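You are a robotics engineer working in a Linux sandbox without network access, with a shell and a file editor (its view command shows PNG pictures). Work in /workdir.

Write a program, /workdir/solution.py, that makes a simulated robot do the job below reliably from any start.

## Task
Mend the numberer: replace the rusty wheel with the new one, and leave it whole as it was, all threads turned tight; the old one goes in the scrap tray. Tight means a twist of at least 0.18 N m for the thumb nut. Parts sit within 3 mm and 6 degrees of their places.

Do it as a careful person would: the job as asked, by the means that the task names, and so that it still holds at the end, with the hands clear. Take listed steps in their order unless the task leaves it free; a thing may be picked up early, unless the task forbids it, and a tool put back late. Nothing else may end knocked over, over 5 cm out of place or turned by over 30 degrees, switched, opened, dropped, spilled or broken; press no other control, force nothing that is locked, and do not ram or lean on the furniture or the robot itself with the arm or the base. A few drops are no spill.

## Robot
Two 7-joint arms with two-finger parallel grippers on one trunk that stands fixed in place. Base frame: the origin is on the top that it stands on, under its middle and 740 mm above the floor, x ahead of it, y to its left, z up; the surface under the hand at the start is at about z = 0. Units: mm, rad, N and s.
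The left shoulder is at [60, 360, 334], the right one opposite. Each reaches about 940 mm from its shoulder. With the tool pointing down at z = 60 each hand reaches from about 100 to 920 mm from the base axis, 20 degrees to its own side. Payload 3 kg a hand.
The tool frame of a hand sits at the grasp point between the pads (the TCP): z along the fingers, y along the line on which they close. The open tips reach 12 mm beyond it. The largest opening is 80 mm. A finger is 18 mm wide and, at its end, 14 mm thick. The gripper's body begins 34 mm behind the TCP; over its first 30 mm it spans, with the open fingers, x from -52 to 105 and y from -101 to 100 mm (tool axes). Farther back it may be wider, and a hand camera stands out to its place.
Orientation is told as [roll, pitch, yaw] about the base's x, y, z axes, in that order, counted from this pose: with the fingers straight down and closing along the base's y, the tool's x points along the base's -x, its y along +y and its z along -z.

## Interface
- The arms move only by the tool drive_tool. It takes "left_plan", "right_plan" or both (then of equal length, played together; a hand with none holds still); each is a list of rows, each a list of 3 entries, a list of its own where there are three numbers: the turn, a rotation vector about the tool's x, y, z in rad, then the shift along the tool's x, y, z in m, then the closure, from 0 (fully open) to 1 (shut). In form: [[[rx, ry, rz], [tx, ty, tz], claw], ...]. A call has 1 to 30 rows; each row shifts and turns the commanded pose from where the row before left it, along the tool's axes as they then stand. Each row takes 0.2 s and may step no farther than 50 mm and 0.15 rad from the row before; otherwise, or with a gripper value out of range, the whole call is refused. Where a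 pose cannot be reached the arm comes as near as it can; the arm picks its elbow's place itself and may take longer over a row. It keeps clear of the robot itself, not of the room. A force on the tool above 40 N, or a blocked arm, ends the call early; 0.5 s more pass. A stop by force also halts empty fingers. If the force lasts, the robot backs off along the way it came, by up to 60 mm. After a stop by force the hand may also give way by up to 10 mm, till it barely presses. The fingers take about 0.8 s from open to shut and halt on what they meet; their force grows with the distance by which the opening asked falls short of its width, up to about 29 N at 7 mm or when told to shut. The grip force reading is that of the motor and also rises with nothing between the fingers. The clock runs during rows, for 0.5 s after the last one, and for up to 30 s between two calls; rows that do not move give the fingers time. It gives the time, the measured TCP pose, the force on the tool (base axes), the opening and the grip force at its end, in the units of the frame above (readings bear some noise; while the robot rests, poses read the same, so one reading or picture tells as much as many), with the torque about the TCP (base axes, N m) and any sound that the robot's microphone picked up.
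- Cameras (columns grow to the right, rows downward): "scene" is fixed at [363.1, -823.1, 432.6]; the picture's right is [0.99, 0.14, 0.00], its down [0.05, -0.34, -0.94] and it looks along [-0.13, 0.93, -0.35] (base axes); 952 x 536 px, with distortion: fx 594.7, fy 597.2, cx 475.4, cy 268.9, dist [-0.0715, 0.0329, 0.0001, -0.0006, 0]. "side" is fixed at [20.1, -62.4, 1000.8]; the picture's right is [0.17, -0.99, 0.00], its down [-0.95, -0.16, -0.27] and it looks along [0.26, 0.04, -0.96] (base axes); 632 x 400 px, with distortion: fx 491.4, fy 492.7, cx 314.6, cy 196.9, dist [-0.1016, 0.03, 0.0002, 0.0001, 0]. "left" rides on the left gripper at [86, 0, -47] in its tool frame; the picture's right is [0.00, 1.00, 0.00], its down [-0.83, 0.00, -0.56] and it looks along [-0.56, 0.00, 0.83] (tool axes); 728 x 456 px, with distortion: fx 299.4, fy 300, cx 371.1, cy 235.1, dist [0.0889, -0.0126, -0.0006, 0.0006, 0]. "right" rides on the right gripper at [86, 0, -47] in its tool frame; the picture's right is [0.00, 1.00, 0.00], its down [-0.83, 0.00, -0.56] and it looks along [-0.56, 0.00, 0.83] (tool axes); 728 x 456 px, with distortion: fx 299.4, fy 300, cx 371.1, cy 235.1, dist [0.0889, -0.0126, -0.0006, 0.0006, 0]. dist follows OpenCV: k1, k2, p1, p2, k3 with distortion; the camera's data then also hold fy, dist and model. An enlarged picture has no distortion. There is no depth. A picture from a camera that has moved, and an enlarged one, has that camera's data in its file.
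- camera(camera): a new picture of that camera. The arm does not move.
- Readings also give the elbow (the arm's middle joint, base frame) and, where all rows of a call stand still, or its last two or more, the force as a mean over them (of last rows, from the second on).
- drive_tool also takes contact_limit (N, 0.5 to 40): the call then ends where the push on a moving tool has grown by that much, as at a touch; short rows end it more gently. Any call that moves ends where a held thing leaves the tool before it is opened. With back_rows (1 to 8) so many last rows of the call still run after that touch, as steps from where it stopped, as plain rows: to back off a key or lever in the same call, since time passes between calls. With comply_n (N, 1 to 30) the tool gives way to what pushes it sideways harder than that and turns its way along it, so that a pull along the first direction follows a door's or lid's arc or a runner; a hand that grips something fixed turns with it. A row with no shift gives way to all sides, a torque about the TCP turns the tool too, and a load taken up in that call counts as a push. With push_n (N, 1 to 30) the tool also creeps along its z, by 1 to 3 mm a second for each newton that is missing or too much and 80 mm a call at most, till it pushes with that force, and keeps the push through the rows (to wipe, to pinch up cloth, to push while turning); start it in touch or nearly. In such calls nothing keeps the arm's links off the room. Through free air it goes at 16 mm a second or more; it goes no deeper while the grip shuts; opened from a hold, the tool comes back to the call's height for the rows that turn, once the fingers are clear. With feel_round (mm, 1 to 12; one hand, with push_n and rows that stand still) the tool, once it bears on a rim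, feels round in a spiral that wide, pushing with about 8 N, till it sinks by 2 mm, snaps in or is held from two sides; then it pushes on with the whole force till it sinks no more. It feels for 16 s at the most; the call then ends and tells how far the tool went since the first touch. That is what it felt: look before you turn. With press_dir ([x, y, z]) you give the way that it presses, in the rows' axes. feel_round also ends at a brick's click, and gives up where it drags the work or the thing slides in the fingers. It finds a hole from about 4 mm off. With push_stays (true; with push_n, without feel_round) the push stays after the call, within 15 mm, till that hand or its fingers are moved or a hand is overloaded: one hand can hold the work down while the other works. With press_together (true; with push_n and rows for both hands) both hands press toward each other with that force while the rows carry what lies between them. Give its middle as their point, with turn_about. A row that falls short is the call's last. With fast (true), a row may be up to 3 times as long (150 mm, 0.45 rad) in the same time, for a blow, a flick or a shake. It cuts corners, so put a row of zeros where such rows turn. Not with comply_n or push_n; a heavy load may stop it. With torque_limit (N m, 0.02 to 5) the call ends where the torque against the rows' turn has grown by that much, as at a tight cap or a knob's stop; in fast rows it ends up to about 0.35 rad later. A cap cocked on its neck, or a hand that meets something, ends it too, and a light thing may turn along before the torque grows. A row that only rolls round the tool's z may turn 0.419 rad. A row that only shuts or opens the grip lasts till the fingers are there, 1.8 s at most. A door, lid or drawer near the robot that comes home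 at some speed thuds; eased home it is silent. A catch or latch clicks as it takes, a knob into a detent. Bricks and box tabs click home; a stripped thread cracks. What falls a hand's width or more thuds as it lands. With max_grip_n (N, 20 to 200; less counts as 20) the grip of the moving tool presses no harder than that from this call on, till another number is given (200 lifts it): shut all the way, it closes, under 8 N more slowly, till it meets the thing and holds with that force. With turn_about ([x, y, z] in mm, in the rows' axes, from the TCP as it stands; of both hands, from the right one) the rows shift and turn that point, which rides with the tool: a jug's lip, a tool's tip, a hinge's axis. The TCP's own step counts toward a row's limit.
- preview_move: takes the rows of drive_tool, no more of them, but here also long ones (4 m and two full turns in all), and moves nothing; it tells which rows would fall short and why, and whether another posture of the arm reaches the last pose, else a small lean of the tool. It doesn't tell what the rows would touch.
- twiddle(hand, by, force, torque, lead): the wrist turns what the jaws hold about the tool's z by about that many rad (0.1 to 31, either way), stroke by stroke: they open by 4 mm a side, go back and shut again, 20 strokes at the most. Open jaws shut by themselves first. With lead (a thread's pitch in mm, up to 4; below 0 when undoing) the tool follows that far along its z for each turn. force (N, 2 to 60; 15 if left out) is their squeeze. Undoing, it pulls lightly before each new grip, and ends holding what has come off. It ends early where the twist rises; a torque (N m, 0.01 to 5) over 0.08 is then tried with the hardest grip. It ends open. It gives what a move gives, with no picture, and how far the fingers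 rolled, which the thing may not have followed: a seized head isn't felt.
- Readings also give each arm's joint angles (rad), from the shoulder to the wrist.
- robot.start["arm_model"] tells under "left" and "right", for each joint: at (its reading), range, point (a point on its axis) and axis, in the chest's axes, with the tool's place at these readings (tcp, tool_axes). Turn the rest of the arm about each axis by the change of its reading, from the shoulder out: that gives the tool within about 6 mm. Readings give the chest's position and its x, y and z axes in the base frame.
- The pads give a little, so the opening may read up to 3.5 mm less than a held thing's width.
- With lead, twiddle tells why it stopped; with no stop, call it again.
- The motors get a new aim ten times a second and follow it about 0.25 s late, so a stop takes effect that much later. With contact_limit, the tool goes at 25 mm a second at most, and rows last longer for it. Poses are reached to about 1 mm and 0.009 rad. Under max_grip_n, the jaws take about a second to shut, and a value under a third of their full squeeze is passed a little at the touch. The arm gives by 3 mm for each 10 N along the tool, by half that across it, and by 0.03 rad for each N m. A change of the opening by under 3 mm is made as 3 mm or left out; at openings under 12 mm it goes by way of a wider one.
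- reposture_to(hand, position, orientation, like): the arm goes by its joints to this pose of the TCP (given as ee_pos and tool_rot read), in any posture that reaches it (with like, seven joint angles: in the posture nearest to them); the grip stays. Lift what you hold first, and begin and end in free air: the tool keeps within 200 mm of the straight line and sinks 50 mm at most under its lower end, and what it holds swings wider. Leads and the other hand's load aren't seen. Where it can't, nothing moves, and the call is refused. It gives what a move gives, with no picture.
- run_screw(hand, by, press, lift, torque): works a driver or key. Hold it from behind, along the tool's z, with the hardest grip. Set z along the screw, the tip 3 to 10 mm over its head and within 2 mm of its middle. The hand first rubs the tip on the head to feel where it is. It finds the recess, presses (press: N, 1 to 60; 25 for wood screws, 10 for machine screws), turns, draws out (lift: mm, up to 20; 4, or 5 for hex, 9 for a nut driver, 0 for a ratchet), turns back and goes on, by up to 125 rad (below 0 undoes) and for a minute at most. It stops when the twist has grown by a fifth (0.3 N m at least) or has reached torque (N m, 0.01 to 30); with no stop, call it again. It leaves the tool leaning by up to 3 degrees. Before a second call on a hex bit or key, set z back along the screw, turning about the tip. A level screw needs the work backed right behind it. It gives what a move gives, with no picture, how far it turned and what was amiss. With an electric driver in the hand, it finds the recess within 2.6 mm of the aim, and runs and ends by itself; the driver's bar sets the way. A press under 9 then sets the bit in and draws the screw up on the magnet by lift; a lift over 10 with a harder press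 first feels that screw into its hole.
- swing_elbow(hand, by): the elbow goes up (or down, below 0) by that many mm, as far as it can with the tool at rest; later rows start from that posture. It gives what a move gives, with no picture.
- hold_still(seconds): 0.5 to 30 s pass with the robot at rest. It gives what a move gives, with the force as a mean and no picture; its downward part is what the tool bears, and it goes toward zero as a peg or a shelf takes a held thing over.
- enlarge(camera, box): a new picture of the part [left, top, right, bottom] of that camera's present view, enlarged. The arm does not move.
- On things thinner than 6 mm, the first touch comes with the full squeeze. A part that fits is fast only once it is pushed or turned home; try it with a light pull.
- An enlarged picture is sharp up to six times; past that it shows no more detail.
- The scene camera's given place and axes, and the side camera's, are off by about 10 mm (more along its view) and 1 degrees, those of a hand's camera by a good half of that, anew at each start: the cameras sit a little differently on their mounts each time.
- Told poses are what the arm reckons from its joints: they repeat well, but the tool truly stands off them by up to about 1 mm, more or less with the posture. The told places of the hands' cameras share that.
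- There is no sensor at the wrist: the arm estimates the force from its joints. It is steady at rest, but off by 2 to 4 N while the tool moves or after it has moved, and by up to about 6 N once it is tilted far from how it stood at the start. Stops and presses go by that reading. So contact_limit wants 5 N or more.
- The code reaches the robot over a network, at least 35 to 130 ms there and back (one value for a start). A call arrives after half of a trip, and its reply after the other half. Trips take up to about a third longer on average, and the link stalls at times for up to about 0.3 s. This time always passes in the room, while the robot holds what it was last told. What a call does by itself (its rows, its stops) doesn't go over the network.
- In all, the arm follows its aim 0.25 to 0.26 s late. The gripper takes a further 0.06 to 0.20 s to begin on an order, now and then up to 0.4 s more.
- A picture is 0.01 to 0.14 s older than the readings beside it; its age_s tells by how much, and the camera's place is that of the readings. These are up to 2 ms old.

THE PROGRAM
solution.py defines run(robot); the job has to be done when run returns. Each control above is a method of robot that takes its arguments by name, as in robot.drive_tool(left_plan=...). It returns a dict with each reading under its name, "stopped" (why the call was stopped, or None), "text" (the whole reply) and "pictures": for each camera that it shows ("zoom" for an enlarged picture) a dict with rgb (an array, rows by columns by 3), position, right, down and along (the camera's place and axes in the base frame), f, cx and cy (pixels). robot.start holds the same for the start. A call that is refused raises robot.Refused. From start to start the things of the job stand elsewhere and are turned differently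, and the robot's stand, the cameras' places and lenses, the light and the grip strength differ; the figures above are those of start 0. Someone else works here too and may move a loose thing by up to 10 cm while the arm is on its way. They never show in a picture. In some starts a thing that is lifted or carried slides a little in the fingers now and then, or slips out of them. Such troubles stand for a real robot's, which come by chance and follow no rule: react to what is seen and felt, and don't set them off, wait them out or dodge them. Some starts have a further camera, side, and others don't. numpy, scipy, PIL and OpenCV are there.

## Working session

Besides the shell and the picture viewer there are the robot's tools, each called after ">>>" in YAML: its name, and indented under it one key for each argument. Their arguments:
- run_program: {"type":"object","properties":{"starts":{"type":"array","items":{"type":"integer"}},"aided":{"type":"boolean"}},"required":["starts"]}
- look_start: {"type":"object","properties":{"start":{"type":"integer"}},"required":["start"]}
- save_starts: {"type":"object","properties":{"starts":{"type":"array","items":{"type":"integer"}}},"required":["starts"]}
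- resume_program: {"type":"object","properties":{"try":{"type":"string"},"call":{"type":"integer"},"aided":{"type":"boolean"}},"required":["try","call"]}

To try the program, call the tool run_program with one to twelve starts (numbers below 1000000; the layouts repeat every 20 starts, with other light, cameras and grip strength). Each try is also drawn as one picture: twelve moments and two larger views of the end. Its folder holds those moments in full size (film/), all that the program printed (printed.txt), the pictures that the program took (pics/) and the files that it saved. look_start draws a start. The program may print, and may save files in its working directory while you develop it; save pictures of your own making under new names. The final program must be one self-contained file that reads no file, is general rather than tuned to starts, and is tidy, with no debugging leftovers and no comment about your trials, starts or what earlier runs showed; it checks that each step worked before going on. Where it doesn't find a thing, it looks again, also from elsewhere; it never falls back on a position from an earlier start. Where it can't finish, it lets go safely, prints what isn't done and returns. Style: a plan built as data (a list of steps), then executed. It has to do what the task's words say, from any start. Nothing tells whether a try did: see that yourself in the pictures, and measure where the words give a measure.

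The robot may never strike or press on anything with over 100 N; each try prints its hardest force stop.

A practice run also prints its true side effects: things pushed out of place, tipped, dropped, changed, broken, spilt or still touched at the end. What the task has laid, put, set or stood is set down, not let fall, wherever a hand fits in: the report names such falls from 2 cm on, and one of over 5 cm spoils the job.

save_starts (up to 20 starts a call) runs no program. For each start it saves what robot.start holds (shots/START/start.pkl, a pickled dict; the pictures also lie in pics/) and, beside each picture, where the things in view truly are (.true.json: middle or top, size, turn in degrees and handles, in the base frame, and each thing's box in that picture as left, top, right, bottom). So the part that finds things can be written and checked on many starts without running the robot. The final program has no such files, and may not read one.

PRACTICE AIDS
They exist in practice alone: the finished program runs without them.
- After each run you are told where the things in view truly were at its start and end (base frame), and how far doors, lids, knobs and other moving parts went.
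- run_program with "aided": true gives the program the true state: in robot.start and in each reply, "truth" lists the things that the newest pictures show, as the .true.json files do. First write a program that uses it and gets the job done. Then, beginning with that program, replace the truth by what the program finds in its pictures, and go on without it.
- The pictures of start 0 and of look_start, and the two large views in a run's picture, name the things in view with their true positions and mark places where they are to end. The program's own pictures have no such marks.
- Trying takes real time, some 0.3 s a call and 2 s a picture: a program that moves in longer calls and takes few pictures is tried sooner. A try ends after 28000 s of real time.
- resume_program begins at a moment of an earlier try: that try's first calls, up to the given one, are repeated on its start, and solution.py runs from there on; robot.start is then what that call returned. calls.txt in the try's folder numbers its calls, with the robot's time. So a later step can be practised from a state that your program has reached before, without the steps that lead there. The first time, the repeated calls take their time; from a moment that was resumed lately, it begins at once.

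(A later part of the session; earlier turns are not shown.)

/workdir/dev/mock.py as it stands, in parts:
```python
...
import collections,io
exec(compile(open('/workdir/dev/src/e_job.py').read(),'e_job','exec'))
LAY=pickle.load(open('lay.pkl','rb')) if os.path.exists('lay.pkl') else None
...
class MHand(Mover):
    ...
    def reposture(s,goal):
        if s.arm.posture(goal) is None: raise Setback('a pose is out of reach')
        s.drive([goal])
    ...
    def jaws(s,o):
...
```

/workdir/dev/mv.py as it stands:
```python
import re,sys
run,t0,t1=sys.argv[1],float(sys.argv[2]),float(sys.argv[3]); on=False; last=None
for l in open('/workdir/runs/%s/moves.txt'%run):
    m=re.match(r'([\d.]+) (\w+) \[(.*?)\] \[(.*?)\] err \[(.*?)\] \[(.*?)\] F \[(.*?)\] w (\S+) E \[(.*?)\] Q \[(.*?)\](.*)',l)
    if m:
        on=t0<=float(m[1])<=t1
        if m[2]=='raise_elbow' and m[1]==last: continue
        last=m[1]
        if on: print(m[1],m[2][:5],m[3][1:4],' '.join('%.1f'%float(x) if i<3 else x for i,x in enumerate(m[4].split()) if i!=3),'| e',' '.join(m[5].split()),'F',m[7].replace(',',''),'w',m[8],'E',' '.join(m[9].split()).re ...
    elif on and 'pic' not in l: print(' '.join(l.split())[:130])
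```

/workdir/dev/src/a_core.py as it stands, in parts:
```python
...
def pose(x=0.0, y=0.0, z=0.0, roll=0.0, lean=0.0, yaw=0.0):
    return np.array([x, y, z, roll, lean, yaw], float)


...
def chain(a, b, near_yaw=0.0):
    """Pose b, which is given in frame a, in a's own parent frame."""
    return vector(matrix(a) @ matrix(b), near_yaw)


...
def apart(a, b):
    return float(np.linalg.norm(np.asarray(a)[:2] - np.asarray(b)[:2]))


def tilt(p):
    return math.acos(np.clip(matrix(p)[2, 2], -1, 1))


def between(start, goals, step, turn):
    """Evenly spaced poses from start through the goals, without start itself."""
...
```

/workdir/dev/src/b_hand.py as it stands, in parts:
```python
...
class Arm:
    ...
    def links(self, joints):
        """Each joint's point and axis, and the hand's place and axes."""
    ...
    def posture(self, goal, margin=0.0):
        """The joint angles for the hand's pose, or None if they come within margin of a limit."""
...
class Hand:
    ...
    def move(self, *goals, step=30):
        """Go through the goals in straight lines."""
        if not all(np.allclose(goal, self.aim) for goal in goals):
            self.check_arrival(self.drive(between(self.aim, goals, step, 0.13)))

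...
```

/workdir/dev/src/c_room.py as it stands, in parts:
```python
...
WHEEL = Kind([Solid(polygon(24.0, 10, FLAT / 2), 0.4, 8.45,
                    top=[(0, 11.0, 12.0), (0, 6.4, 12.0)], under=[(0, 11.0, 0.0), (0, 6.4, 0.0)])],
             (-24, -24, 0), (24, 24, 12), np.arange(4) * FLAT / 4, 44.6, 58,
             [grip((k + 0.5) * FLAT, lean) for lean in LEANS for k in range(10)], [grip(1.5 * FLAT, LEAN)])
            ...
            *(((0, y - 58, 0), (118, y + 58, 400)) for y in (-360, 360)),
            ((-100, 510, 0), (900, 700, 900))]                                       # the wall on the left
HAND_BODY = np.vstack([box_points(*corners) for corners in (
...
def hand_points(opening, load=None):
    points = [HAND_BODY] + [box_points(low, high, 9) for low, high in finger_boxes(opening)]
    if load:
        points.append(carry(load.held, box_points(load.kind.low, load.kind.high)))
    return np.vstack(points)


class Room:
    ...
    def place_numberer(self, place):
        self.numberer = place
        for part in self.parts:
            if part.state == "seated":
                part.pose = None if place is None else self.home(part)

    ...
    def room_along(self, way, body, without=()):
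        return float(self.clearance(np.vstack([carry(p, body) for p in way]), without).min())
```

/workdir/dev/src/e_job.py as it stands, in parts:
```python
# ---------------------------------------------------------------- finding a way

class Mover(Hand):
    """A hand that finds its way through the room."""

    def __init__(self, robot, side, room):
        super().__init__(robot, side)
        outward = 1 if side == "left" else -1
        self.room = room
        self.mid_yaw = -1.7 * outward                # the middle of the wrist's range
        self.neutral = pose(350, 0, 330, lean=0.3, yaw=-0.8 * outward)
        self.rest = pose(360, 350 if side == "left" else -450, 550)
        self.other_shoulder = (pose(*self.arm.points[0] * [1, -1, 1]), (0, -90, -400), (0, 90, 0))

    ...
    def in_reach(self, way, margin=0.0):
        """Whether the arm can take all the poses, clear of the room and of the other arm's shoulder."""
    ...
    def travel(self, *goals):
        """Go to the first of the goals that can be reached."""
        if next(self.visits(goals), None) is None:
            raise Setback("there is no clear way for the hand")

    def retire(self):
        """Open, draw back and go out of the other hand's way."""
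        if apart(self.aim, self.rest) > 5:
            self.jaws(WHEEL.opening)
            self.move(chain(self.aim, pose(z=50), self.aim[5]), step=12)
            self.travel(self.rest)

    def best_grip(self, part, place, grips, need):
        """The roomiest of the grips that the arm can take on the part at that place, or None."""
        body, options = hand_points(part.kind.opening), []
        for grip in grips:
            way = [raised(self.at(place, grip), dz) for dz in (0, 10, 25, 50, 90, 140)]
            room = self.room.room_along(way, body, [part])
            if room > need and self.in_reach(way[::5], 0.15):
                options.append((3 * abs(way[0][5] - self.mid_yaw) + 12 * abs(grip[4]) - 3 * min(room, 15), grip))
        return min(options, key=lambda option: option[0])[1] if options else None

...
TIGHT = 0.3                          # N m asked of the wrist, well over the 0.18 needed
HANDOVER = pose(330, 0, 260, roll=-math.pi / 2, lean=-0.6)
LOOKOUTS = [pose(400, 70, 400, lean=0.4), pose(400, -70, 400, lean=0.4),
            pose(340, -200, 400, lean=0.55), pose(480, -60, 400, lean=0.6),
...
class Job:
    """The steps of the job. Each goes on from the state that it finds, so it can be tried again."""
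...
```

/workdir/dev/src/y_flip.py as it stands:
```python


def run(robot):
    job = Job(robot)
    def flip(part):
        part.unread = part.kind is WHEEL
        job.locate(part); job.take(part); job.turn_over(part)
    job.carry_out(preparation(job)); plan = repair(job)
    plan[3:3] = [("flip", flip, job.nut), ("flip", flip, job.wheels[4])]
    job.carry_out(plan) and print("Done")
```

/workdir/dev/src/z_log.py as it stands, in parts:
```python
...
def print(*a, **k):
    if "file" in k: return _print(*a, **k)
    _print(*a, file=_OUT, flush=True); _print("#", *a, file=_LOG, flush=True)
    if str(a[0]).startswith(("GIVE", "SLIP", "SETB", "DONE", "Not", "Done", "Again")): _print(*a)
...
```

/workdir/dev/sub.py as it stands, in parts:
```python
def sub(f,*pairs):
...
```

```bash
cd /workdir; sed -i "s/if i!=3)/if i!=3 or abs(float(x))>.05)/; s/m\[2\]\[:5\]/m[2][:5]+'R'*m[2].endswith('R')/" dev/mv.py; t=$(grep "STEP turn_over" runs/029_start9/out.txt | head -1 | awk '{print $NF}'); python dev/mv.py 029_start9 $t 420 60 | sed -E 's/\| e .* w / w /' | cut -c1-170 | head -60
```

```text
349.1 drive  285.5 -75.4 57.1 0. -0.48  w 28.3 E 147 187 597 Q 1.11 0.38 -0.01 2.42 0.01 0.35 0.6 [([285.0, -75.0, 48.0], 85.0, 0)]
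# STEP turn_over ('thumb nut', 'held', '') 349.1
351.1 drive  285.5 -75.4 260.0 0. -0.48  w 28.3 E 86 309 656 Q 1.08 -0.08 0.01 2.36 0. 0.86 0.61 [([285.0, -75.0, 252.0], 85.0, 0)]
352.3 repos  294.4 -60.3 260.0 -0.31 -0.12 -0.38  w 28.3 E 68 343 660 Q 1.02 -0.2 0.03 2.58 0.38 0.49 0.33 [([294.0, -63.0, 252.0], 89.0, 19)]
354.3 repos  303.3 -45.2 260.0 -0.63 -0.24 -0.29  w 28.3 E 62 354 661 Q 1.06 -0.24 0.01 2.67 1.22 0.3 -0.41 [([303.0, -51.0, 253.0], 91.0, 38)]
356.0 repos  312.2 -30.1 260.0 -0.94 -0.36 -0.19  w 28.3 E 62 364 661 Q 1. -0.26 -0.05 2.69 1.94 0.49 -1.19 [([313.0, -37.0, 255.0], 88.0, 57)]
357.3 repos  321.1 -15.1 260.0 -1.26 -0.48 -0.1  w 28.3 E 64 359 661 Q 0.79 -0.24 -0.02 2.79 2.14 0.9 -1.55 [([321.0, -24.0, 257.0], 70.0, 74)]
358.7 repos  330.0 0.0 260.0 -1.57 -0.6 0.  w 28.3 E 101 334 657 Q 0.58 -0.11 -0. 2.82 2.1 1.34 -1.81 [([330.0, -9.0, 260.0], 0.0, 90)]
# in_hand True [-0.32 -0.35 -0.45 -0.05 -0.09 0. ]
360.1 driveR  360.0 -450.0 550.0 0. 0.  w 43.9 E -89 -360 625 Q -0.07 -0.72 -0.13 2.16 -0.09 1.7 -0.18 
361.4 reposR  354.0 -377.6 550.0 0.31 0.19 0.  w 43.9 E -53 -333 639 Q -0.24 -0.62 -0.01 2.08 0.26 1.94 -0.16 
362.6 reposR  348.1 -305.1 550.0 0.63 0.39 0.  w 43.9 E -42 -339 643 Q -0.22 -0.58 -0.02 2.12 0.58 2.04 0.04 
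363.8 reposR  342.1 -232.7 550.0 0.94 0.58 0.  w 43.9 E -55 -335 639 Q -0.21 -0.62 0.01 2.29 0.94 2.01 0.27 
365.0 reposR  336.2 -160.2 550.0 1.25 0.78 0.  w 43.9 E -95 -348 621 Q -0.07 -0.75 0.01 2.54 1.3 1.79 0.52 
366.5 reposR  330.2 -87.8 550.0 1.57 0.97 0.  w 43.9 E -124 -424 596 Q 0.34 -0.89 -0. 2.73 1.66 1.25 0.69 
369.2 driveR  330.2 -87.8 259.9 1.57 0.97 0.  w 43.9 E 78 -361 660 Q 0.35 -0.2 -0.09 2.93 1.81 1.45 -0.21 
370.3 driveR  330.1 -37.8 259.8 1.57 0.97 0.  w 43.9 E 90 -345 659 Q 0.45 -0.15 0. 2.88 1.98 1.4 -0.22 
372.9 driveR con 330.0 -17.8 259.8 1.57 0.97 0.  w 43.9 E 95 -338 658 Q 0.48 -0.13 0.04 2.85 2.05 1.37 -0.22 
374.2 driveR  330.0 -17.8 259.8 1.57 0.97 0.  w 28.3 E 95 -338 658 Q 0.48 -0.13 0.04 2.85 2.04 1.37 -0.22 
375.6 drive  330.0 0.0 260.0 -1.57 -0.6 0.  w 58.2 E 101 334 657 Q 0.58 -0.11 -0. 2.82 2.1 1.34 -1.81 
377.1 drive  330.0 50.0 260.0 -1.57 -0.6 0.  w 58.2 E 86 353 659 Q 0.49 -0.17 -0.08 2.9 1.95 1.39 -1.79 
378.7 repos  334.0 40.0 260.0 -1.26 -0.42 0.  w 58.2 E 32 377 659 Q 0.61 -0.35 0.02 2.89 2.07 0.92 -1.45 
380.1 repos  338.0 30.0 260.0 -0.94 -0.24 0.  w 58.2 E 33 384 659 Q 0.8 -0.37 0.03 2.79 1.89 0.5 -0.99 
380.1 repos  338.0 30.0 260.0 -0.94 -0.24 0.  w 58.2 E 33 384 659 Q 0.8 -0.37 0.03 2.79 1.89 0.5 -0.99 
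# Again, as it found no way there; nothing moved.
# STEP back_off 380.1
381.1 drive  338.0 30.0 260.0 -0.94 -0.24 0.  w 58.2 E 33 384 659 Q 0.8 -0.37 0.03 2.79 1.89 0.5 -0.99 
382.6 drive  331.0 70.5 288.6 -0.94 -0.24 0.  w 58.2 E -15 433 644 Q 0.76 -0.58 -0.01 2.91 1.63 0.51 -0.77 
# Again, as there is no clear way for the hand.
# STEP back_off 382.6
383.7 drive  331.0 70.5 288.6 -0.94 -0.24 0.  w 58.2 E -14 433 644 Q 0.76 -0.58 -0.01 2.91 1.63 0.51 -0.77 
385.7 drive  327.2 88.4 299.3 -0.94 -0.24 0.  w 58.2 E -47 441 632 Q 0.67 -0.68 0.03 2.96 1.53 0.58 -0.68 stopped in row 4 (left hand): the arm was blocked (forearm o
# Again, as a move was stopped (stopped in row 4 (left hand): the arm was blocked (forearm on something outside); the commanded po
# STEP back_off 385.7
386.7 drive  327.2 88.4 299.3 -0.94 -0.24 0.  w 58.2 E -47 441 632 Q 0.67 -0.68 0.03 2.96 1.53 0.58 -0.68 
388.6 drive  325.3 99.3 304.9 -0.94 -0.24 0.  w 58.2 E -70 437 624 Q 0.58 -0.73 0.08 2.98 1.48 0.64 -0.64 stopped in row 3 (left hand): the arm was blocked; the comma
# Again, as a move was stopped (stopped in row 3 (left hand): the arm was blocked; the commanded pose is now the measured one).
# STEP back_off 388.6
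389.5 drive  325.3 99.3 304.9 -0.94 -0.24 0.  w 58.2 E -70 437 624 Q 0.58 -0.73 0.08 2.98 1.48 0.64 -0.64 [('hardest press of base, trunk or arm so far', '36 N')]
391.5 drive  322.8 113.2 313.8 -0.94 -0.24 0.  w 58.2 E -98 433 610 Q 0.49 -0.81 0.11 3.01 1.42 0.72 -0.58 stopped in row 4 (left hand): the arm was blocked; the comma
# Again, as a move was stopped (stopped in row 4 (left hand): the arm was blocked; the commanded pose is now the measured one).
# STEP back_off 391.5
392.4 drive  322.8 113.2 313.8 -0.94 -0.24 0.  w 58.2 E -98 434 610 Q 0.49 -0.81 0.11 3.01 1.42 0.72 -0.58 [('hardest press of base, trunk or arm so far', '36 N')]
394.0 drive  315.8 153.6 342.5 -0.94 -0.24 0.  w 58.2 E -181 321 551 Q -0.04 -1.08 0.35 3.03 1.37 1.22 -0.53 [('hardest press of base, trunk or arm so far', '36 N')]
395.9 drive  315.8 153.6 550.0 -0.94 -0.24 0.  w 58.2 E -178 319 554 Q -0.11 -1.08 0.18 2.58 1.1 1.48 -0.15 [('hardest press of base, trunk or arm so far', '36 N')]
397.4 repos  330.5 219.0 550.0 -0.63 -0.16 0.  w 58.2 E -154 385 579 Q 0.11 -0.98 -0.01 2.45 0.61 1.46 0.05 [('hardest press of base, trunk or arm so far', '36 N')]
398.5 repos  345.3 284.5 550.0 -0.31 -0.08 0.  w 58.2 E -127 367 602 Q 0.04 -0.86 0. 2.29 0.31 1.61 0.05 [('hardest press of base, trunk or arm so far', '36 N')]
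399.7 repos  360.0 350.0 550.0 0. -0.  w 58.2 E -96 364 621 Q 0.03 -0.75 0. 2.18 0. 1.71 0.04 [('hardest press of base, trunk or arm so far', '36 N')]
401.0 driveR  330.0 -17.8 260.0 1.57 0.97 0.  w 28.3 E 95 -338 658 Q 0.48 -0.13 0.04 2.85 2.05 1.37 -0.22 [('hardest press of base, trunk or arm so far', '36 N')] [([
402.3 reposR  355.9 -4.2 260.0 1.25 0.78 0.  w 28.3 E 108 -331 656 Q 0.46 -0.08 0.05 2.65 1.7 1.23 -0.18 [('hardest press of base, trunk or arm so far', '36 N')] [([
403.5 reposR  381.8 9.3 260.0 0.94 0.58 0.  w 28.3 E 117 -322 653 Q 0.48 -0.04 0.09 2.48 1.35 1.07 -0.08 [('hardest press of base, trunk or arm so far', '36 N')] [([
404.8 reposR  407.7 22.9 260.0 0.63 0.39 0.  w 28.3 E 125 -310 650 Q 0.51 -0. 0.14 2.34 0.96 0.93 0.13 [('hardest press of base, trunk or arm so far', '36 N')] [([
406.1 reposR  433.6 36.5 260.0 0.31 0.19 0.  w 28.3 E 136 -295 645 Q 0.56 0.06 0.18 2.23 0.48 0.84 0.44 [('hardest press of base, trunk or arm so far', '36 N')] [([
407.5 reposR  459.6 50.0 260.0 -0. 0.  w 28.3 E 152 -269 634 Q 0.75 0.15 0.05 2.07 -0.01 0.92 0.8 [('hardest press of base, trunk or arm so far', '36 N')] [([
409.5 driveR  459.6 50.0 57.0 0. 0.  w 28.3 E 224 -196 564 Q 0.78 0.53 0.02 2.12 -0.01 0.49 0.8 [('hardest press of base, trunk or arm so far', '36 N')] [([
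410.4 driveR  459.6 50.0 37.0 0. 0.  w 28.3 E 231 -189 553 Q 0.78 0.58 0.01 2.11 -0.01 0.45 0.8 [('hardest press of base, trunk or arm so far', '36 N')] [([
413.5 driveR con 459.6 50.0 17.4 0. 0.  w 28.3 E 238 -181 541 Q 0.78 0.63 0.01 2.09 -0.02 0.42 0.81 stopped in row 12 (right hand): the force on the tool change
414.7 driveR  459.6 50.0 17.4 0. 0.  w 44.4 E 238 -181 541 Q 0.78 0.63 0.01 2.09 -0.02 0.42 0.81 [('hardest press of base, trunk or arm so far', '36 N')]
415.8 driveR  459.6 50.0 52.5 0. 0.  w 44.4 E 225 -194 562 Q 0.78 0.55 0.02 2.12 -0.01 0.48 0.8 [('hardest press of base, trunk or arm so far', '36 N')]
416.9 driveR  459.6 50.0 52.5 0. 0.  w 58.2 E 225 -194 562 Q 0.78 0.55 0.02 2.12 -0.01 0.48 0.8 [('hardest press of base, trunk or arm so far', '36 N')]
```

View /workdir/runs/029_start9/film.png

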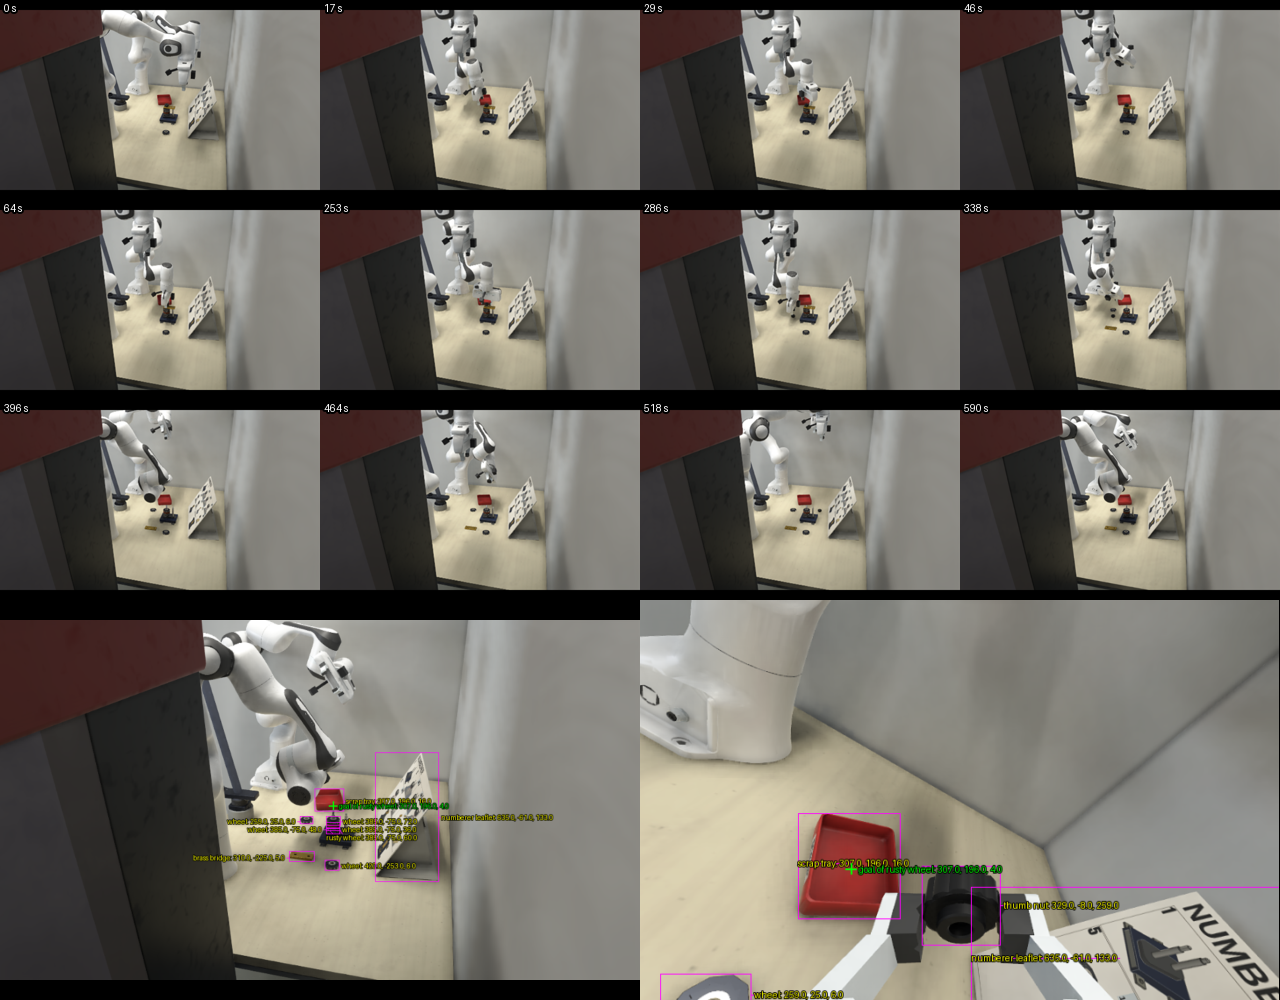

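```bash
cd /workdir/dev; cat > e1.py <<'E'
from sub import sub
sub('e_job.py',
(('''    def retire(self):''','''    def best_grip('''),'''    def retire(self):
        """Go out of the other hand's way; from the handover, open and draw back first."""
        if np.linalg.norm(self.aim[:3] - HANDOVER[:3]) < 45:
            self.jaws(WHEEL.opening)
            self.move(chain(self.aim, pose(z=50), self.aim[5]), step=12)
        if tilt(self.aim) > 1:
            for p in between(self.aim, [self.rest], 80, 0.4):
                self.reposture(p)
        elif apart(self.aim, self.rest) > 5:
            self.travel(self.rest)

'''),
('HANDOVER = pose(330, 0, 260, roll=-math.pi / 2, lean=-0.6)\n',''),
('''finding a way

''','''finding a way

HANDOVER = pose(350, -20, 260, roll=-math.pi / 2, lean=-0.6)     # of the left hand


'''),
('pose(360, 350 if side == "left" else -450, 550)','pose(400, 320, 550) if side == "left" else pose(360, -450, 550)'))
E
python e1.py; cat > t26.py <<'E'
import mock; from mock import *
for k in (12,19,9):
  job=Job(Robot); L=LAY[k]; R=job.room; R.place_numberer(L['N']); R.tray=L['tray']; R.leaflet=L['leaflet']
  for h,G in ((job.hand,HANDOVER),(job.helper,chain(HANDOVER,pose(z=-14,roll=math.pi,yaw=1.257))),(job.helper,chain(HANDOVER,pose(z=-18,roll=math.pi,yaw=1.571)))):
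    way=[G]+between(chain(G,pose(z=50)),[chain(G,pose(z=50)),h.rest],80,.4); Q=[h.arm.posture(p) for p in way]
    print(k,h.side,round(R.room_along(way,hand_points(58))),h.in_reach(way),[None if q is None else (round(q[3],2),round(q[5],1),int(h.arm.links(q)[0][3][1])) for q in Q] if k==9 else '')
E
python t26.py | sed 's/np.float64//g'; ./build.sh z_log.py y_flip.py
```

```text
12 left 34 True 
12 right 59 True 
12 right 77 True 
19 left 47 True 
19 right 45 True 
19 right 30 True 
9 left 88 True [((2.73), (1.3), 320), ((2.82), (1.4), 338), ((2.9), (1.0), 392), ((2.91), (0.8), 426), ((2.82), (0.9), 417), ((2.62), (1.2), 393), ((2.37), (1.4), 379), ((2.11), (1.7), 373)]
9 right 67 True [((2.82), (1.4), -339), ((2.88), (1.5), -351), ((2.85), (1.4), -364), ((2.73), (1.5), -353), ((2.57), (1.7), -339), ((2.4), (1.7), -329), ((2.26), (1.7), -323), ((2.16), (1.7), -318)]
9 right 80 True [((2.83), (1.4), -340), ((2.88), (1.5), -351), ((2.81), (1.5), -361), ((2.67), (1.6), -353), ((2.51), (1.8), -342), ((2.35), (1.8), -334), ((2.23), (1.8), -327), ((2.16), (1.7), -318)]
1596 /workdir/solution.py
```

```bash
cd /workdir/dev; sed -i 's/pose(400, 320, 550) if side/pose(480, 280, 540) if side/' src/e_job.py; sed -i 's/((-100, 510, 0), (900, 700, 900))\]   /((-300, 500, 0), (900, 700, 900))]   /' src/c_room.py; python t26.py | sed 's/np.float64//g' | grep left; ./build.sh z_log.py y_flip.py
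```

```text
12 left 34 True 
19 left 47 True 
9 left 89 True [((2.73), (1.3), 320), ((2.82), (1.4), 338), ((2.86), (1.0), 391), ((2.79), (0.8), 412), ((2.61), (0.9), 397), ((2.3), (1.2), 380), ((1.94), (1.6), 368)]
1596 /workdir/solution.py
```

>>> run_program:
  starts: [9,12]
  aided: true

```text
start 9: the program ran to its end; ended at 501 s after 248 calls; force stops 0; side effects: none; picture: runs/030_start9/film.png
truly, at the start (base frame, mm): wheel middle [385.0, -75.0, 36.0], turned -90.0 degrees; wheel middle [385.0, -75.0, 48.0], turned -90.0 degrees; wheel middle [420.0, -253.0, 6.0], turned 101.0 degrees; wheel middle [385.0, -75.0, 72.0], turned -90.0 degrees; wheel middle [385.0, -75.0, 84.0], turned -90.0 degrees; brass bridge middle [406.0, -75.0, 96.0], turned -90.0 degrees; thumb nut middle [385.0, -75.0, 108.0], turned -90.0 degrees; rusty wheel middle [385.0, -75.0, 60.0], turned -90.0 degrees; scrap tray top [307.0, 196.0, 4.0], turned -72.0 degrees; numberer leaflet middle [635.0, -61.0, 133.0], turned -83.0 degrees; scrap tray middle [307.0, 196.0, 16.0], turned -72.0 degrees
truly, at the end (base frame, mm): 
Again, as it found no way there; nothing moved.
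Again, as a move fell short.
Again, as a move fell short.
Again, as a move fell short.
Again, as a move fell short.
Again, as a move fell short.
Again, as a move fell short.
Again, as a move fell short.
Not done, as a move fell short: flip; take off the wheel 4; scrap the rusty wheel; put on the new wheel; put on the wheel 4; put on the wheel 5; put on the bridge; put on the thumb nut; tighten the thumb nut

start 12: the program ran to its end; ended at 716 s after 381 calls; force stops 0; side effects: none; picture: runs/030_start12/film.png
truly, at the start (base frame, mm): wheel middle [285.0, -25.0, 36.0], turned -90.0 degrees; wheel middle [285.0, -25.0, 48.0], turned -90.0 degrees; wheel middle [150.0, -210.0, 6.0], turned 15.0 degrees; wheel middle [285.0, -25.0, 72.0], turned -90.0 degrees; wheel middle [285.0, -25.0, 84.0], turned -90.0 degrees; brass bridge middle [306.0, -25.0, 96.0], turned -90.0 degrees; thumb nut middle [285.0, -25.0, 108.0], turned -90.0 degrees; rusty wheel middle [285.0, -25.0, 60.0], turned -90.0 degrees; scrap tray top [413.0, 299.0, 4.0], turned -102.0 degrees; numberer leaflet middle [511.0, -110.0, 133.0], turned -77.0 degrees; scrap tray middle [413.0, 299.0, 16.0], turned -102.0 degrees
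truly, at the end (base frame, mm): 
Again, as it found no way there; nothing moved.
Again, as it found no way there; nothing moved.
Again, as a move fell short.
Again, as there is no room to take the new wheel.
Again, as there is no room to take the new wheel.
Again, as there is no room to take the new wheel.
Again, as there is no room to take the new wheel.
Again, as there is no room to take the new wheel.
Not done, as there is no room to take the new wheel: put on the new wheel; put on the wheel 4; put on the wheel 5; put on the bridge; put on the thumb nut; tighten the thumb nut
```

```bash
cd /workdir; for s in 9 12; do echo == $s; grep -B3 "Again, as \(it found\|a move\)" runs/030_start$s/moves.txt | grep -v "pic\|^--" | sed -E 's/err .* E /E /; s/ +/ /g' | cut -c1-140 | head -14; done;  grep "STEP turn_over\|fit \[\|in_hand\|digits" runs/030_start9/out.txt | sed -n '/turn_over/,$p' | cut -c1-110 | head -40
```

```text
== 9
465.9 repostureR [] [418.74 233.15 261.66 0.29 0.13 2.78] E [ 192. -124. 517.] Q [ 1.05 0.72 0.04 1.15 -0.19 1.54 -1.65] 
467.1 repostureR [] [427.17 266.67 261.66 0.14 0.07 3.12] E [ 188. -125. 521.] Q [ 1.07 0.7 0. 1.2 -0.13 1.34 -2. ] 
467.1 repostureR [] [427.17 266.67 261.66 0.14 0.07 3.12] E [ 188. -125. 521.] Q [ 1.07 0.7 0. 1.2 -0.13 1.34 -2. ] 
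# Again, as it found no way there; nothing moved.
490.2 driveR [] [385.37 350.51 13.11 0. 0. 4.09] E [202. -67. 357.] Q [ 1.1 1.25 0.08 0.9 -0.09 1. -2.91] 
491.3 driveR [] [385.37 350.51 48.11 0. 0. 4.09] E [202. -70. 385.] Q [ 1.09 1.16 0.09 0.96 -0.09 1.02 -2.91] 
494.0 driveR [] [385.37 350.51 400. 0. 0. 4.09] E [192. -78. 433.] Q [ 1.1 1.01 0.14 0.55 -0.12 1.59 -2.92] 
# Again, as a move fell short.
# STEP back_off 452.4
494.9 driveR [] [385.2 350.7 400. 0. 0. 4.09] E [192. -78. 433.] Q [ 1.1 1.01 0.14 0.55 -0.12 1.59 -2.92] 
# Again, as a move fell short.
# STEP back_off 452.4
495.7 driveR [] [385.1 350.5 400. 0. 0. 4.09] E [192. -78. 433.] Q [ 1.1 1.01 0.14 0.55 -0.12 1.59 -2.92] 
# Again, as a move fell short.
== 12
647.0 reposture [] [235.48 -82.46 260. -0. 0.64 -0.16] E [122. 258. 638.] Q [ 1.04 0.12 -0.03 2.11 0.47 1.4 0.65] 
648.0 reposture [] [ 194.81 -145.47 260. -0. 0.65 0.04] E [119. 242. 633.] Q [1.09 0.16 0.03 2.08 0.62 1.26 0.86] 
648.0 reposture [] [ 194.81 -145.47 260. -0. 0.65 0.04] E [119. 242. 633.] Q [1.09 0.16 0.03 2.08 0.62 1.26 0.86] 
# Again, as it found no way there; nothing moved.
# STEP drag ('new wheel', 'loose', 'unread') 649.2
651.4 drive [] [ 194.81 -145.47 260. -0. 0.65 0.04] E [119. 242. 633.] Q [1.09 0.16 0.03 2.08 0.62 1.26 0.86] 
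651.4 reposture [] [ 194.81 -145.47 260. -0. 0.65 0.04] E [119. 242. 633.] Q [1.09 0.16 0.03 2.08 0.62 1.26 0.86] 
# Again, as it found no way there; nothing moved.
663.1 reposture [] [ 202.94 -155.93 330. -0. 0.57 0.14] E [105. 269. 644.] Q [1.03 0.06 0.09 2.02 0.56 1.29 1.05] 
664.2 reposture [] [ 153.91 -207.9 330. -0. 0.66 0.46] E [ 95. 265. 645.] Q [1.09 0.06 0.15 2.08 0.76 1.05 1.3 ] 
665.1 drive [] [ 153.91 -207.9 68.04 -0. 0.66 0.46] E [101. 252. 639.] Q [1.09 0.11 0.16 2.11 0.79 0.99 1.24] 
# Again, as a move fell short.
STEP turn_over ('thumb nut', 'held', '') 330.8
   pic 20 in_hand
   in_hand True [-0.11  0.02 -0.19 -0.06 -0.1   0.  ] 
   fit [461.91  51.1    0.02  -0.    -0.    -0.01] 0.66 OVER from [465.  51.   0.   0.]
   fit [259.96  25.27  -0.29  -0.     0.    -3.14] 0.88  from [260.26  24.79   0.    -3.14]
STEP turn_over ('wheel 5', 'held', 'unread') 417.4
   pic 24 in_hand
   digits 2 0 [0.55 0.83]
   in_hand True [-0.5  -0.43  0.09  0.35  0.    0.  ] 
```

```bash
cd /workdir/dev; ls; ls src; cat build.sh; wc -l src/*.py; cat src/a_core.py src/b_hand.py
```

```text
ba.py
ba1.py
ba2.py
build.sh
d0.png
d1.png
d10.png
d11.png
d2.png
d3.png
d4.png
d5.png
d6.png
d7.png
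d8.png
d9.png
ds.py
e0.png
e1.png
e1.py
e2.png
e3.png
e4.png
e5.png
e6.png
el.py
kin.py
lay.pkl
lib0.py
lib1.py
m.png
m0.txt
m1.txt
m2.png
m_scene.png
m_side.png
mock.py
mont.py
mount0.npy
mounts.pkl
mounts2.pkl
mounts3.pkl
mv.py
o1.txt
o2.txt
prof
rows.npy
src
src_v1
src_v2
sub.py
t1.py
t10.py
t11.py
t12.py
t13.py
t14.py
t15.py
t16.py
t17.py
t18.py
t19.py
t2.py
t20.py
t21.py
t22.py
t23.py
t24.py
t25.py
t26.py
t3.py
t4.py
t5.py
t6.py
t7.py
t8.py
t9.py
truth.py
vlib.py
a_core.py
b_hand.py
c_room.py
d_eyes.py
d_true_eyes.py
d_vision.py
e_job.py
e_job0.py
x_elbow.py
x_glyph.py
x_probe.py
x_survey.py
y_flip.py
z_log.py
#!/bin/sh
cd /workdir/dev/src; cat a_core.py b_hand.py c_room.py d_vision.py d_eyes.py e_job.py "$@" > /workdir/solution.py; python -m py_compile /workdir/solution.py && wc -l /workdir/solution.py
  101 src/a_core.py
  162 src/b_hand.py
  244 src/c_room.py
  282 src/d_eyes.py
   41 src/d_true_eyes.py
  187 src/d_vision.py
  548 src/e_job.py
  180 src/e_job0.py
    4 src/x_elbow.py
    9 src/x_glyph.py
   19 src/x_probe.py
    7 src/x_survey.py
   10 src/y_flip.py
   62 src/z_log.py
 1856 total
"""Mend the numberer: swap its rusty wheel for the new one and scrap the old one.

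The left hand does the work and the looking; the right one helps to turn over a part that has
fallen on its back. A pose is (x, y, z, roll, lean, yaw) in mm and rad.
A hand's frame is upright when the fingers point down: they close along y, the camera is at -x.
A part's frame lies on its underside, in the middle of the hole that goes on the spindle.
"""
import contextlib
import copy
import itertools
import math
import re
from dataclasses import dataclass

import cv2
import numpy as np
from scipy.optimize import least_squares
from scipy.spatial.transform import Rotation

TURN = 2 * math.pi
FLAT = TURN / 10                     # from one digit of a wheel to the next
TOOL = np.diag([-1.0, 1.0, -1.0])    # the robot's tool axes in the hand's frame


class Setback(Exception):
    """A step went wrong in a way that another attempt may put right."""


class Slipped(Setback):
    """The held part has left the fingers."""


class GiveUp(Exception):
    """The job cannot be finished."""


# ---------------------------------------------------------------- geometry

def pose(x=0.0, y=0.0, z=0.0, roll=0.0, lean=0.0, yaw=0.0):
    return np.array([x, y, z, roll, lean, yaw], float)


def matrix(p):
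    m = np.eye(4)
    m[:3, :3] = Rotation.from_euler("xyz", p[3:]).as_matrix()
    m[:3, 3] = p[:3]
    return m


def wrap(angle, period=TURN):
    return (angle + period / 2) % period - period / 2


def vector(m, near_yaw=0.0):
    p = np.r_[m[:3, 3], Rotation.from_matrix(m[:3, :3]).as_euler("xyz")]
    p[5] = near_yaw + wrap(p[5] - near_yaw)
    return p


def chain(a, b, near_yaw=0.0):
    """Pose b, which is given in frame a, in a's own parent frame."""
    return vector(matrix(a) @ matrix(b), near_yaw)


def inverse(p):
    return vector(np.linalg.inv(matrix(p)))


def carry(p, points):
    m = matrix(p)
    return np.asarray(points, float) @ m[:3, :3].T + m[:3, 3]


def at_height(p, z):
    return np.r_[p[:2], z, p[3:]]


def raised(p, dz):
    return at_height(p, p[2] + dz)


def apart(a, b):
    return float(np.linalg.norm(np.asarray(a)[:2] - np.asarray(b)[:2]))


def tilt(p):
    return math.acos(np.clip(matrix(p)[2, 2], -1, 1))


def between(start, goals, step, turn):
    """Evenly spaced poses from start through the goals, without start itself."""
    way = []
    for goal in goals:
        change = goal - start
        n = max(1, math.ceil(np.linalg.norm(change[:3]) / step),
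                math.ceil(np.linalg.norm(change[3:]) / turn))
        way += [start + change * (i + 1) / n for i in range(n)]
        start = goal
    return way


# ---------------------------------------------------------------- the arms

class Arm:
    """The postures of an arm that keep its elbow on top, and so away from the wall."""

    def __init__(self, start, side):
        model, chest = start["arm_model"][side], np.array(start["chest axes"])
        self.zero, self.limits = np.array(model["at"]), np.array(model["range"])
        self.limits[5, 0] = 0.1      # a straight wrist would make the elbow swing out
        self.points = model["point"] @ chest + start["chest position"]
        self.axes = model["axis"] @ chest / np.linalg.norm(model["axis"], axis=1)[:, None]
        self.tcp = model["tcp"] @ chest + start["chest position"]
        self.hand_axes = Rotation.from_matrix((model["tool_axes"] @ chest).T @ TOOL).as_matrix()

    def links(self, joints):
        """Each joint's point and axis, and the hand's place and axes."""
        turn, shift, points, axes = np.eye(3), np.zeros(3), [], []
        for point, axis, angle in zip(self.points, self.axes, joints - self.zero):
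            points.append(turn @ point + shift)
            axes.append(turn @ axis)
            turn = turn @ cv2.Rodrigues(axis * angle)[0]
            shift = points[-1] - turn @ point
        return np.array(points), np.array(axes), turn @ self.tcp + shift, turn @ self.hand_axes

    def posture(self, goal, margin=0.0):
        """The joint angles for the hand's pose, or None if they come within margin of a limit."""
        x, y, _ = carry(goal, (0, 0, 200)) - self.points[0]
        bearing, sense = math.atan2(y, x), np.sign(self.axes[0, 2])
        joints = np.array([sense * bearing, 0.3, 0, 2.2, 0, 1.2, sense * (bearing - goal[5])])
        wanted = matrix(goal)[:3, :3]
        for _ in range(20):
            points, axes, tcp, hand_axes = self.links(joints)
            miss = np.r_[goal[:3] - tcp, 300 * cv2.Rodrigues(wanted @ hand_axes.T)[0][:, 0]]
            if np.linalg.norm(miss) < 1:
                inside = np.minimum(joints - self.limits[:, 0], self.limits[:, 1] - joints)
                inside[3] = min(4 * inside[3], joints[3] - 0.6)     # the elbow may fold nearly all the way
                return joints if inside.min() > margin else None
            slopes = np.c_[np.cross(axes, tcp - points), 300 * axes].T * [1, 1, 0, 1, 1, 1, 1]
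            step = np.linalg.lstsq(slopes, miss, rcond=None)[0]
            joints = joints + step / max(1, 2 * np.abs(step).max())
        return None


class Hand:
    """Moves one arm to poses in the base frame and keeps track of its commanded pose."""

    def __init__(self, robot, side):
        self.robot, self.side, self.reply = robot, side, robot.start
        self.arm = Arm(robot.start, side)
        self.aim = pose()
        self.aim = self.pose
        self.opening = 80.0
        self.load = None
        self.barred = []             # poses that the robot would not take

    def reading(self, name):
        return self.reply[f"{self.side}_{name}"]

    @property
    def width(self):
        return self.reading("width")

    @property
    def pose(self):
        """The measured pose, its yaw wound up as far as the commanded one."""
        p = np.r_[self.reading("ee_pos"), self.reading("tool_rot")].astype(float)
        p[5] = self.aim[5] + wrap(p[5] - self.aim[5])
        return p

    def rows(self, way):
        rows, before = [], matrix(self.aim)
        for p in way:
            step = np.linalg.inv(before) @ matrix(p)
            turn = TOOL @ Rotation.from_matrix(step[:3, :3]).as_rotvec()
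            rows.append([turn.tolist(), (TOOL @ step[:3, 3] / 1000).tolist(), 1 - self.opening / 80])
            before = matrix(p)
        return {f"{self.side}_plan": rows}

    def check_load(self):
        if self.load and self.width < self.load.kind.width - 8:
            raise Slipped(f"the {self.load.name} has left the fingers")

    def check_arrival(self, stop):
        off = self.pose - self.aim
        if stop or np.linalg.norm(off[:3]) > 4 or np.linalg.norm(off[3:]) > 0.04:
            if not stop:
                self.barred.append(self.aim)
                self.aim = self.pose
            raise Setback(f"a move was stopped ({stop})" if stop else "a move fell short")

    def drive(self, way, **options):
        """Play the way, and return why it was stopped, if it was."""
        for i in range(0, len(way), 30):
            piece, start = way[i:i + 30], self.aim
            self.reply = self.robot.drive_tool(**self.rows(piece), **options)
            stop, self.aim = self.reply["stopped"], piece[-1]
            if stop:
                line = np.array([start] + between(start, piece, 0.1, 0.002))
                self.aim = line[np.linalg.norm(line[:, :3] - self.pose[:3], axis=1).argmin()]
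                if "row's line" not in stop:
                    self.aim = self.pose
            self.check_load()
            if stop:
                return stop
        return None

    def move(self, *goals, step=30):
        """Go through the goals in straight lines."""
        if not all(np.allclose(goal, self.aim) for goal in goals):
            self.check_arrival(self.drive(between(self.aim, goals, step, 0.13)))

    def reposture(self, goal):
        """Go to a goal close by, joint by joint, ending with the elbow on top."""
        joints = self.arm.posture(goal)
        if joints is None:
            raise Setback("a pose is out of reach")
        try:
            self.reply = self.robot.reposture_to(hand=self.side, position=goal[:3].tolist(),
                                                 orientation=wrap(goal[3:]).tolist(), like=joints.tolist())
        except self.robot.Refused:
            self.barred.append(goal)
            raise
        self.aim = goal
        if self.reply["stopped"]:
            self.aim = self.pose
        self.check_load()
        self.check_arrival(self.reply["stopped"])

    def touch(self, goal, force):
        """Go slowly toward the goal until a touch, and return how far short of it that was."""
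        self.drive(between(self.aim, [goal], 2, 0.13), contact_limit=force)
        return np.linalg.norm(self.pose[:3] - goal[:3])

    def lower(self, z, force=7):
        """Go straight down to z or to a touch, and return the height reached."""
        self.touch(at_height(self.aim, z), force)
        return self.pose[2]

    def press(self, way, **options):
        """Play the way while pressing down lightly, and return the height reached."""
        down = TOOL @ matrix(self.aim)[:3, :3].T @ [0, 0, -1.0]
        self.drive(way, push_n=8, press_dir=down.tolist(), **options)
        self.aim = self.pose
        return self.aim[2]

    def feel(self, radius):
        """Feel round on a rim for the way down, and return the height reached."""
        return self.press([self.aim] * 2, feel_round=radius)

    def jaws(self, opening):
        self.opening = min(opening, 80)
        self.drive([self.aim] * 2)
        return self.width

    def twiddle(self, **options):
        wrist = self.reading("joint angles")[6]
        self.reply = self.robot.twiddle(hand=self.side, **options)
        self.aim = self.aim + pose(yaw=self.reading("joint angles")[6] - wrist)
        self.aim, self.opening = self.pose, self.width
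        return self.reply["stopped"] or ""
```

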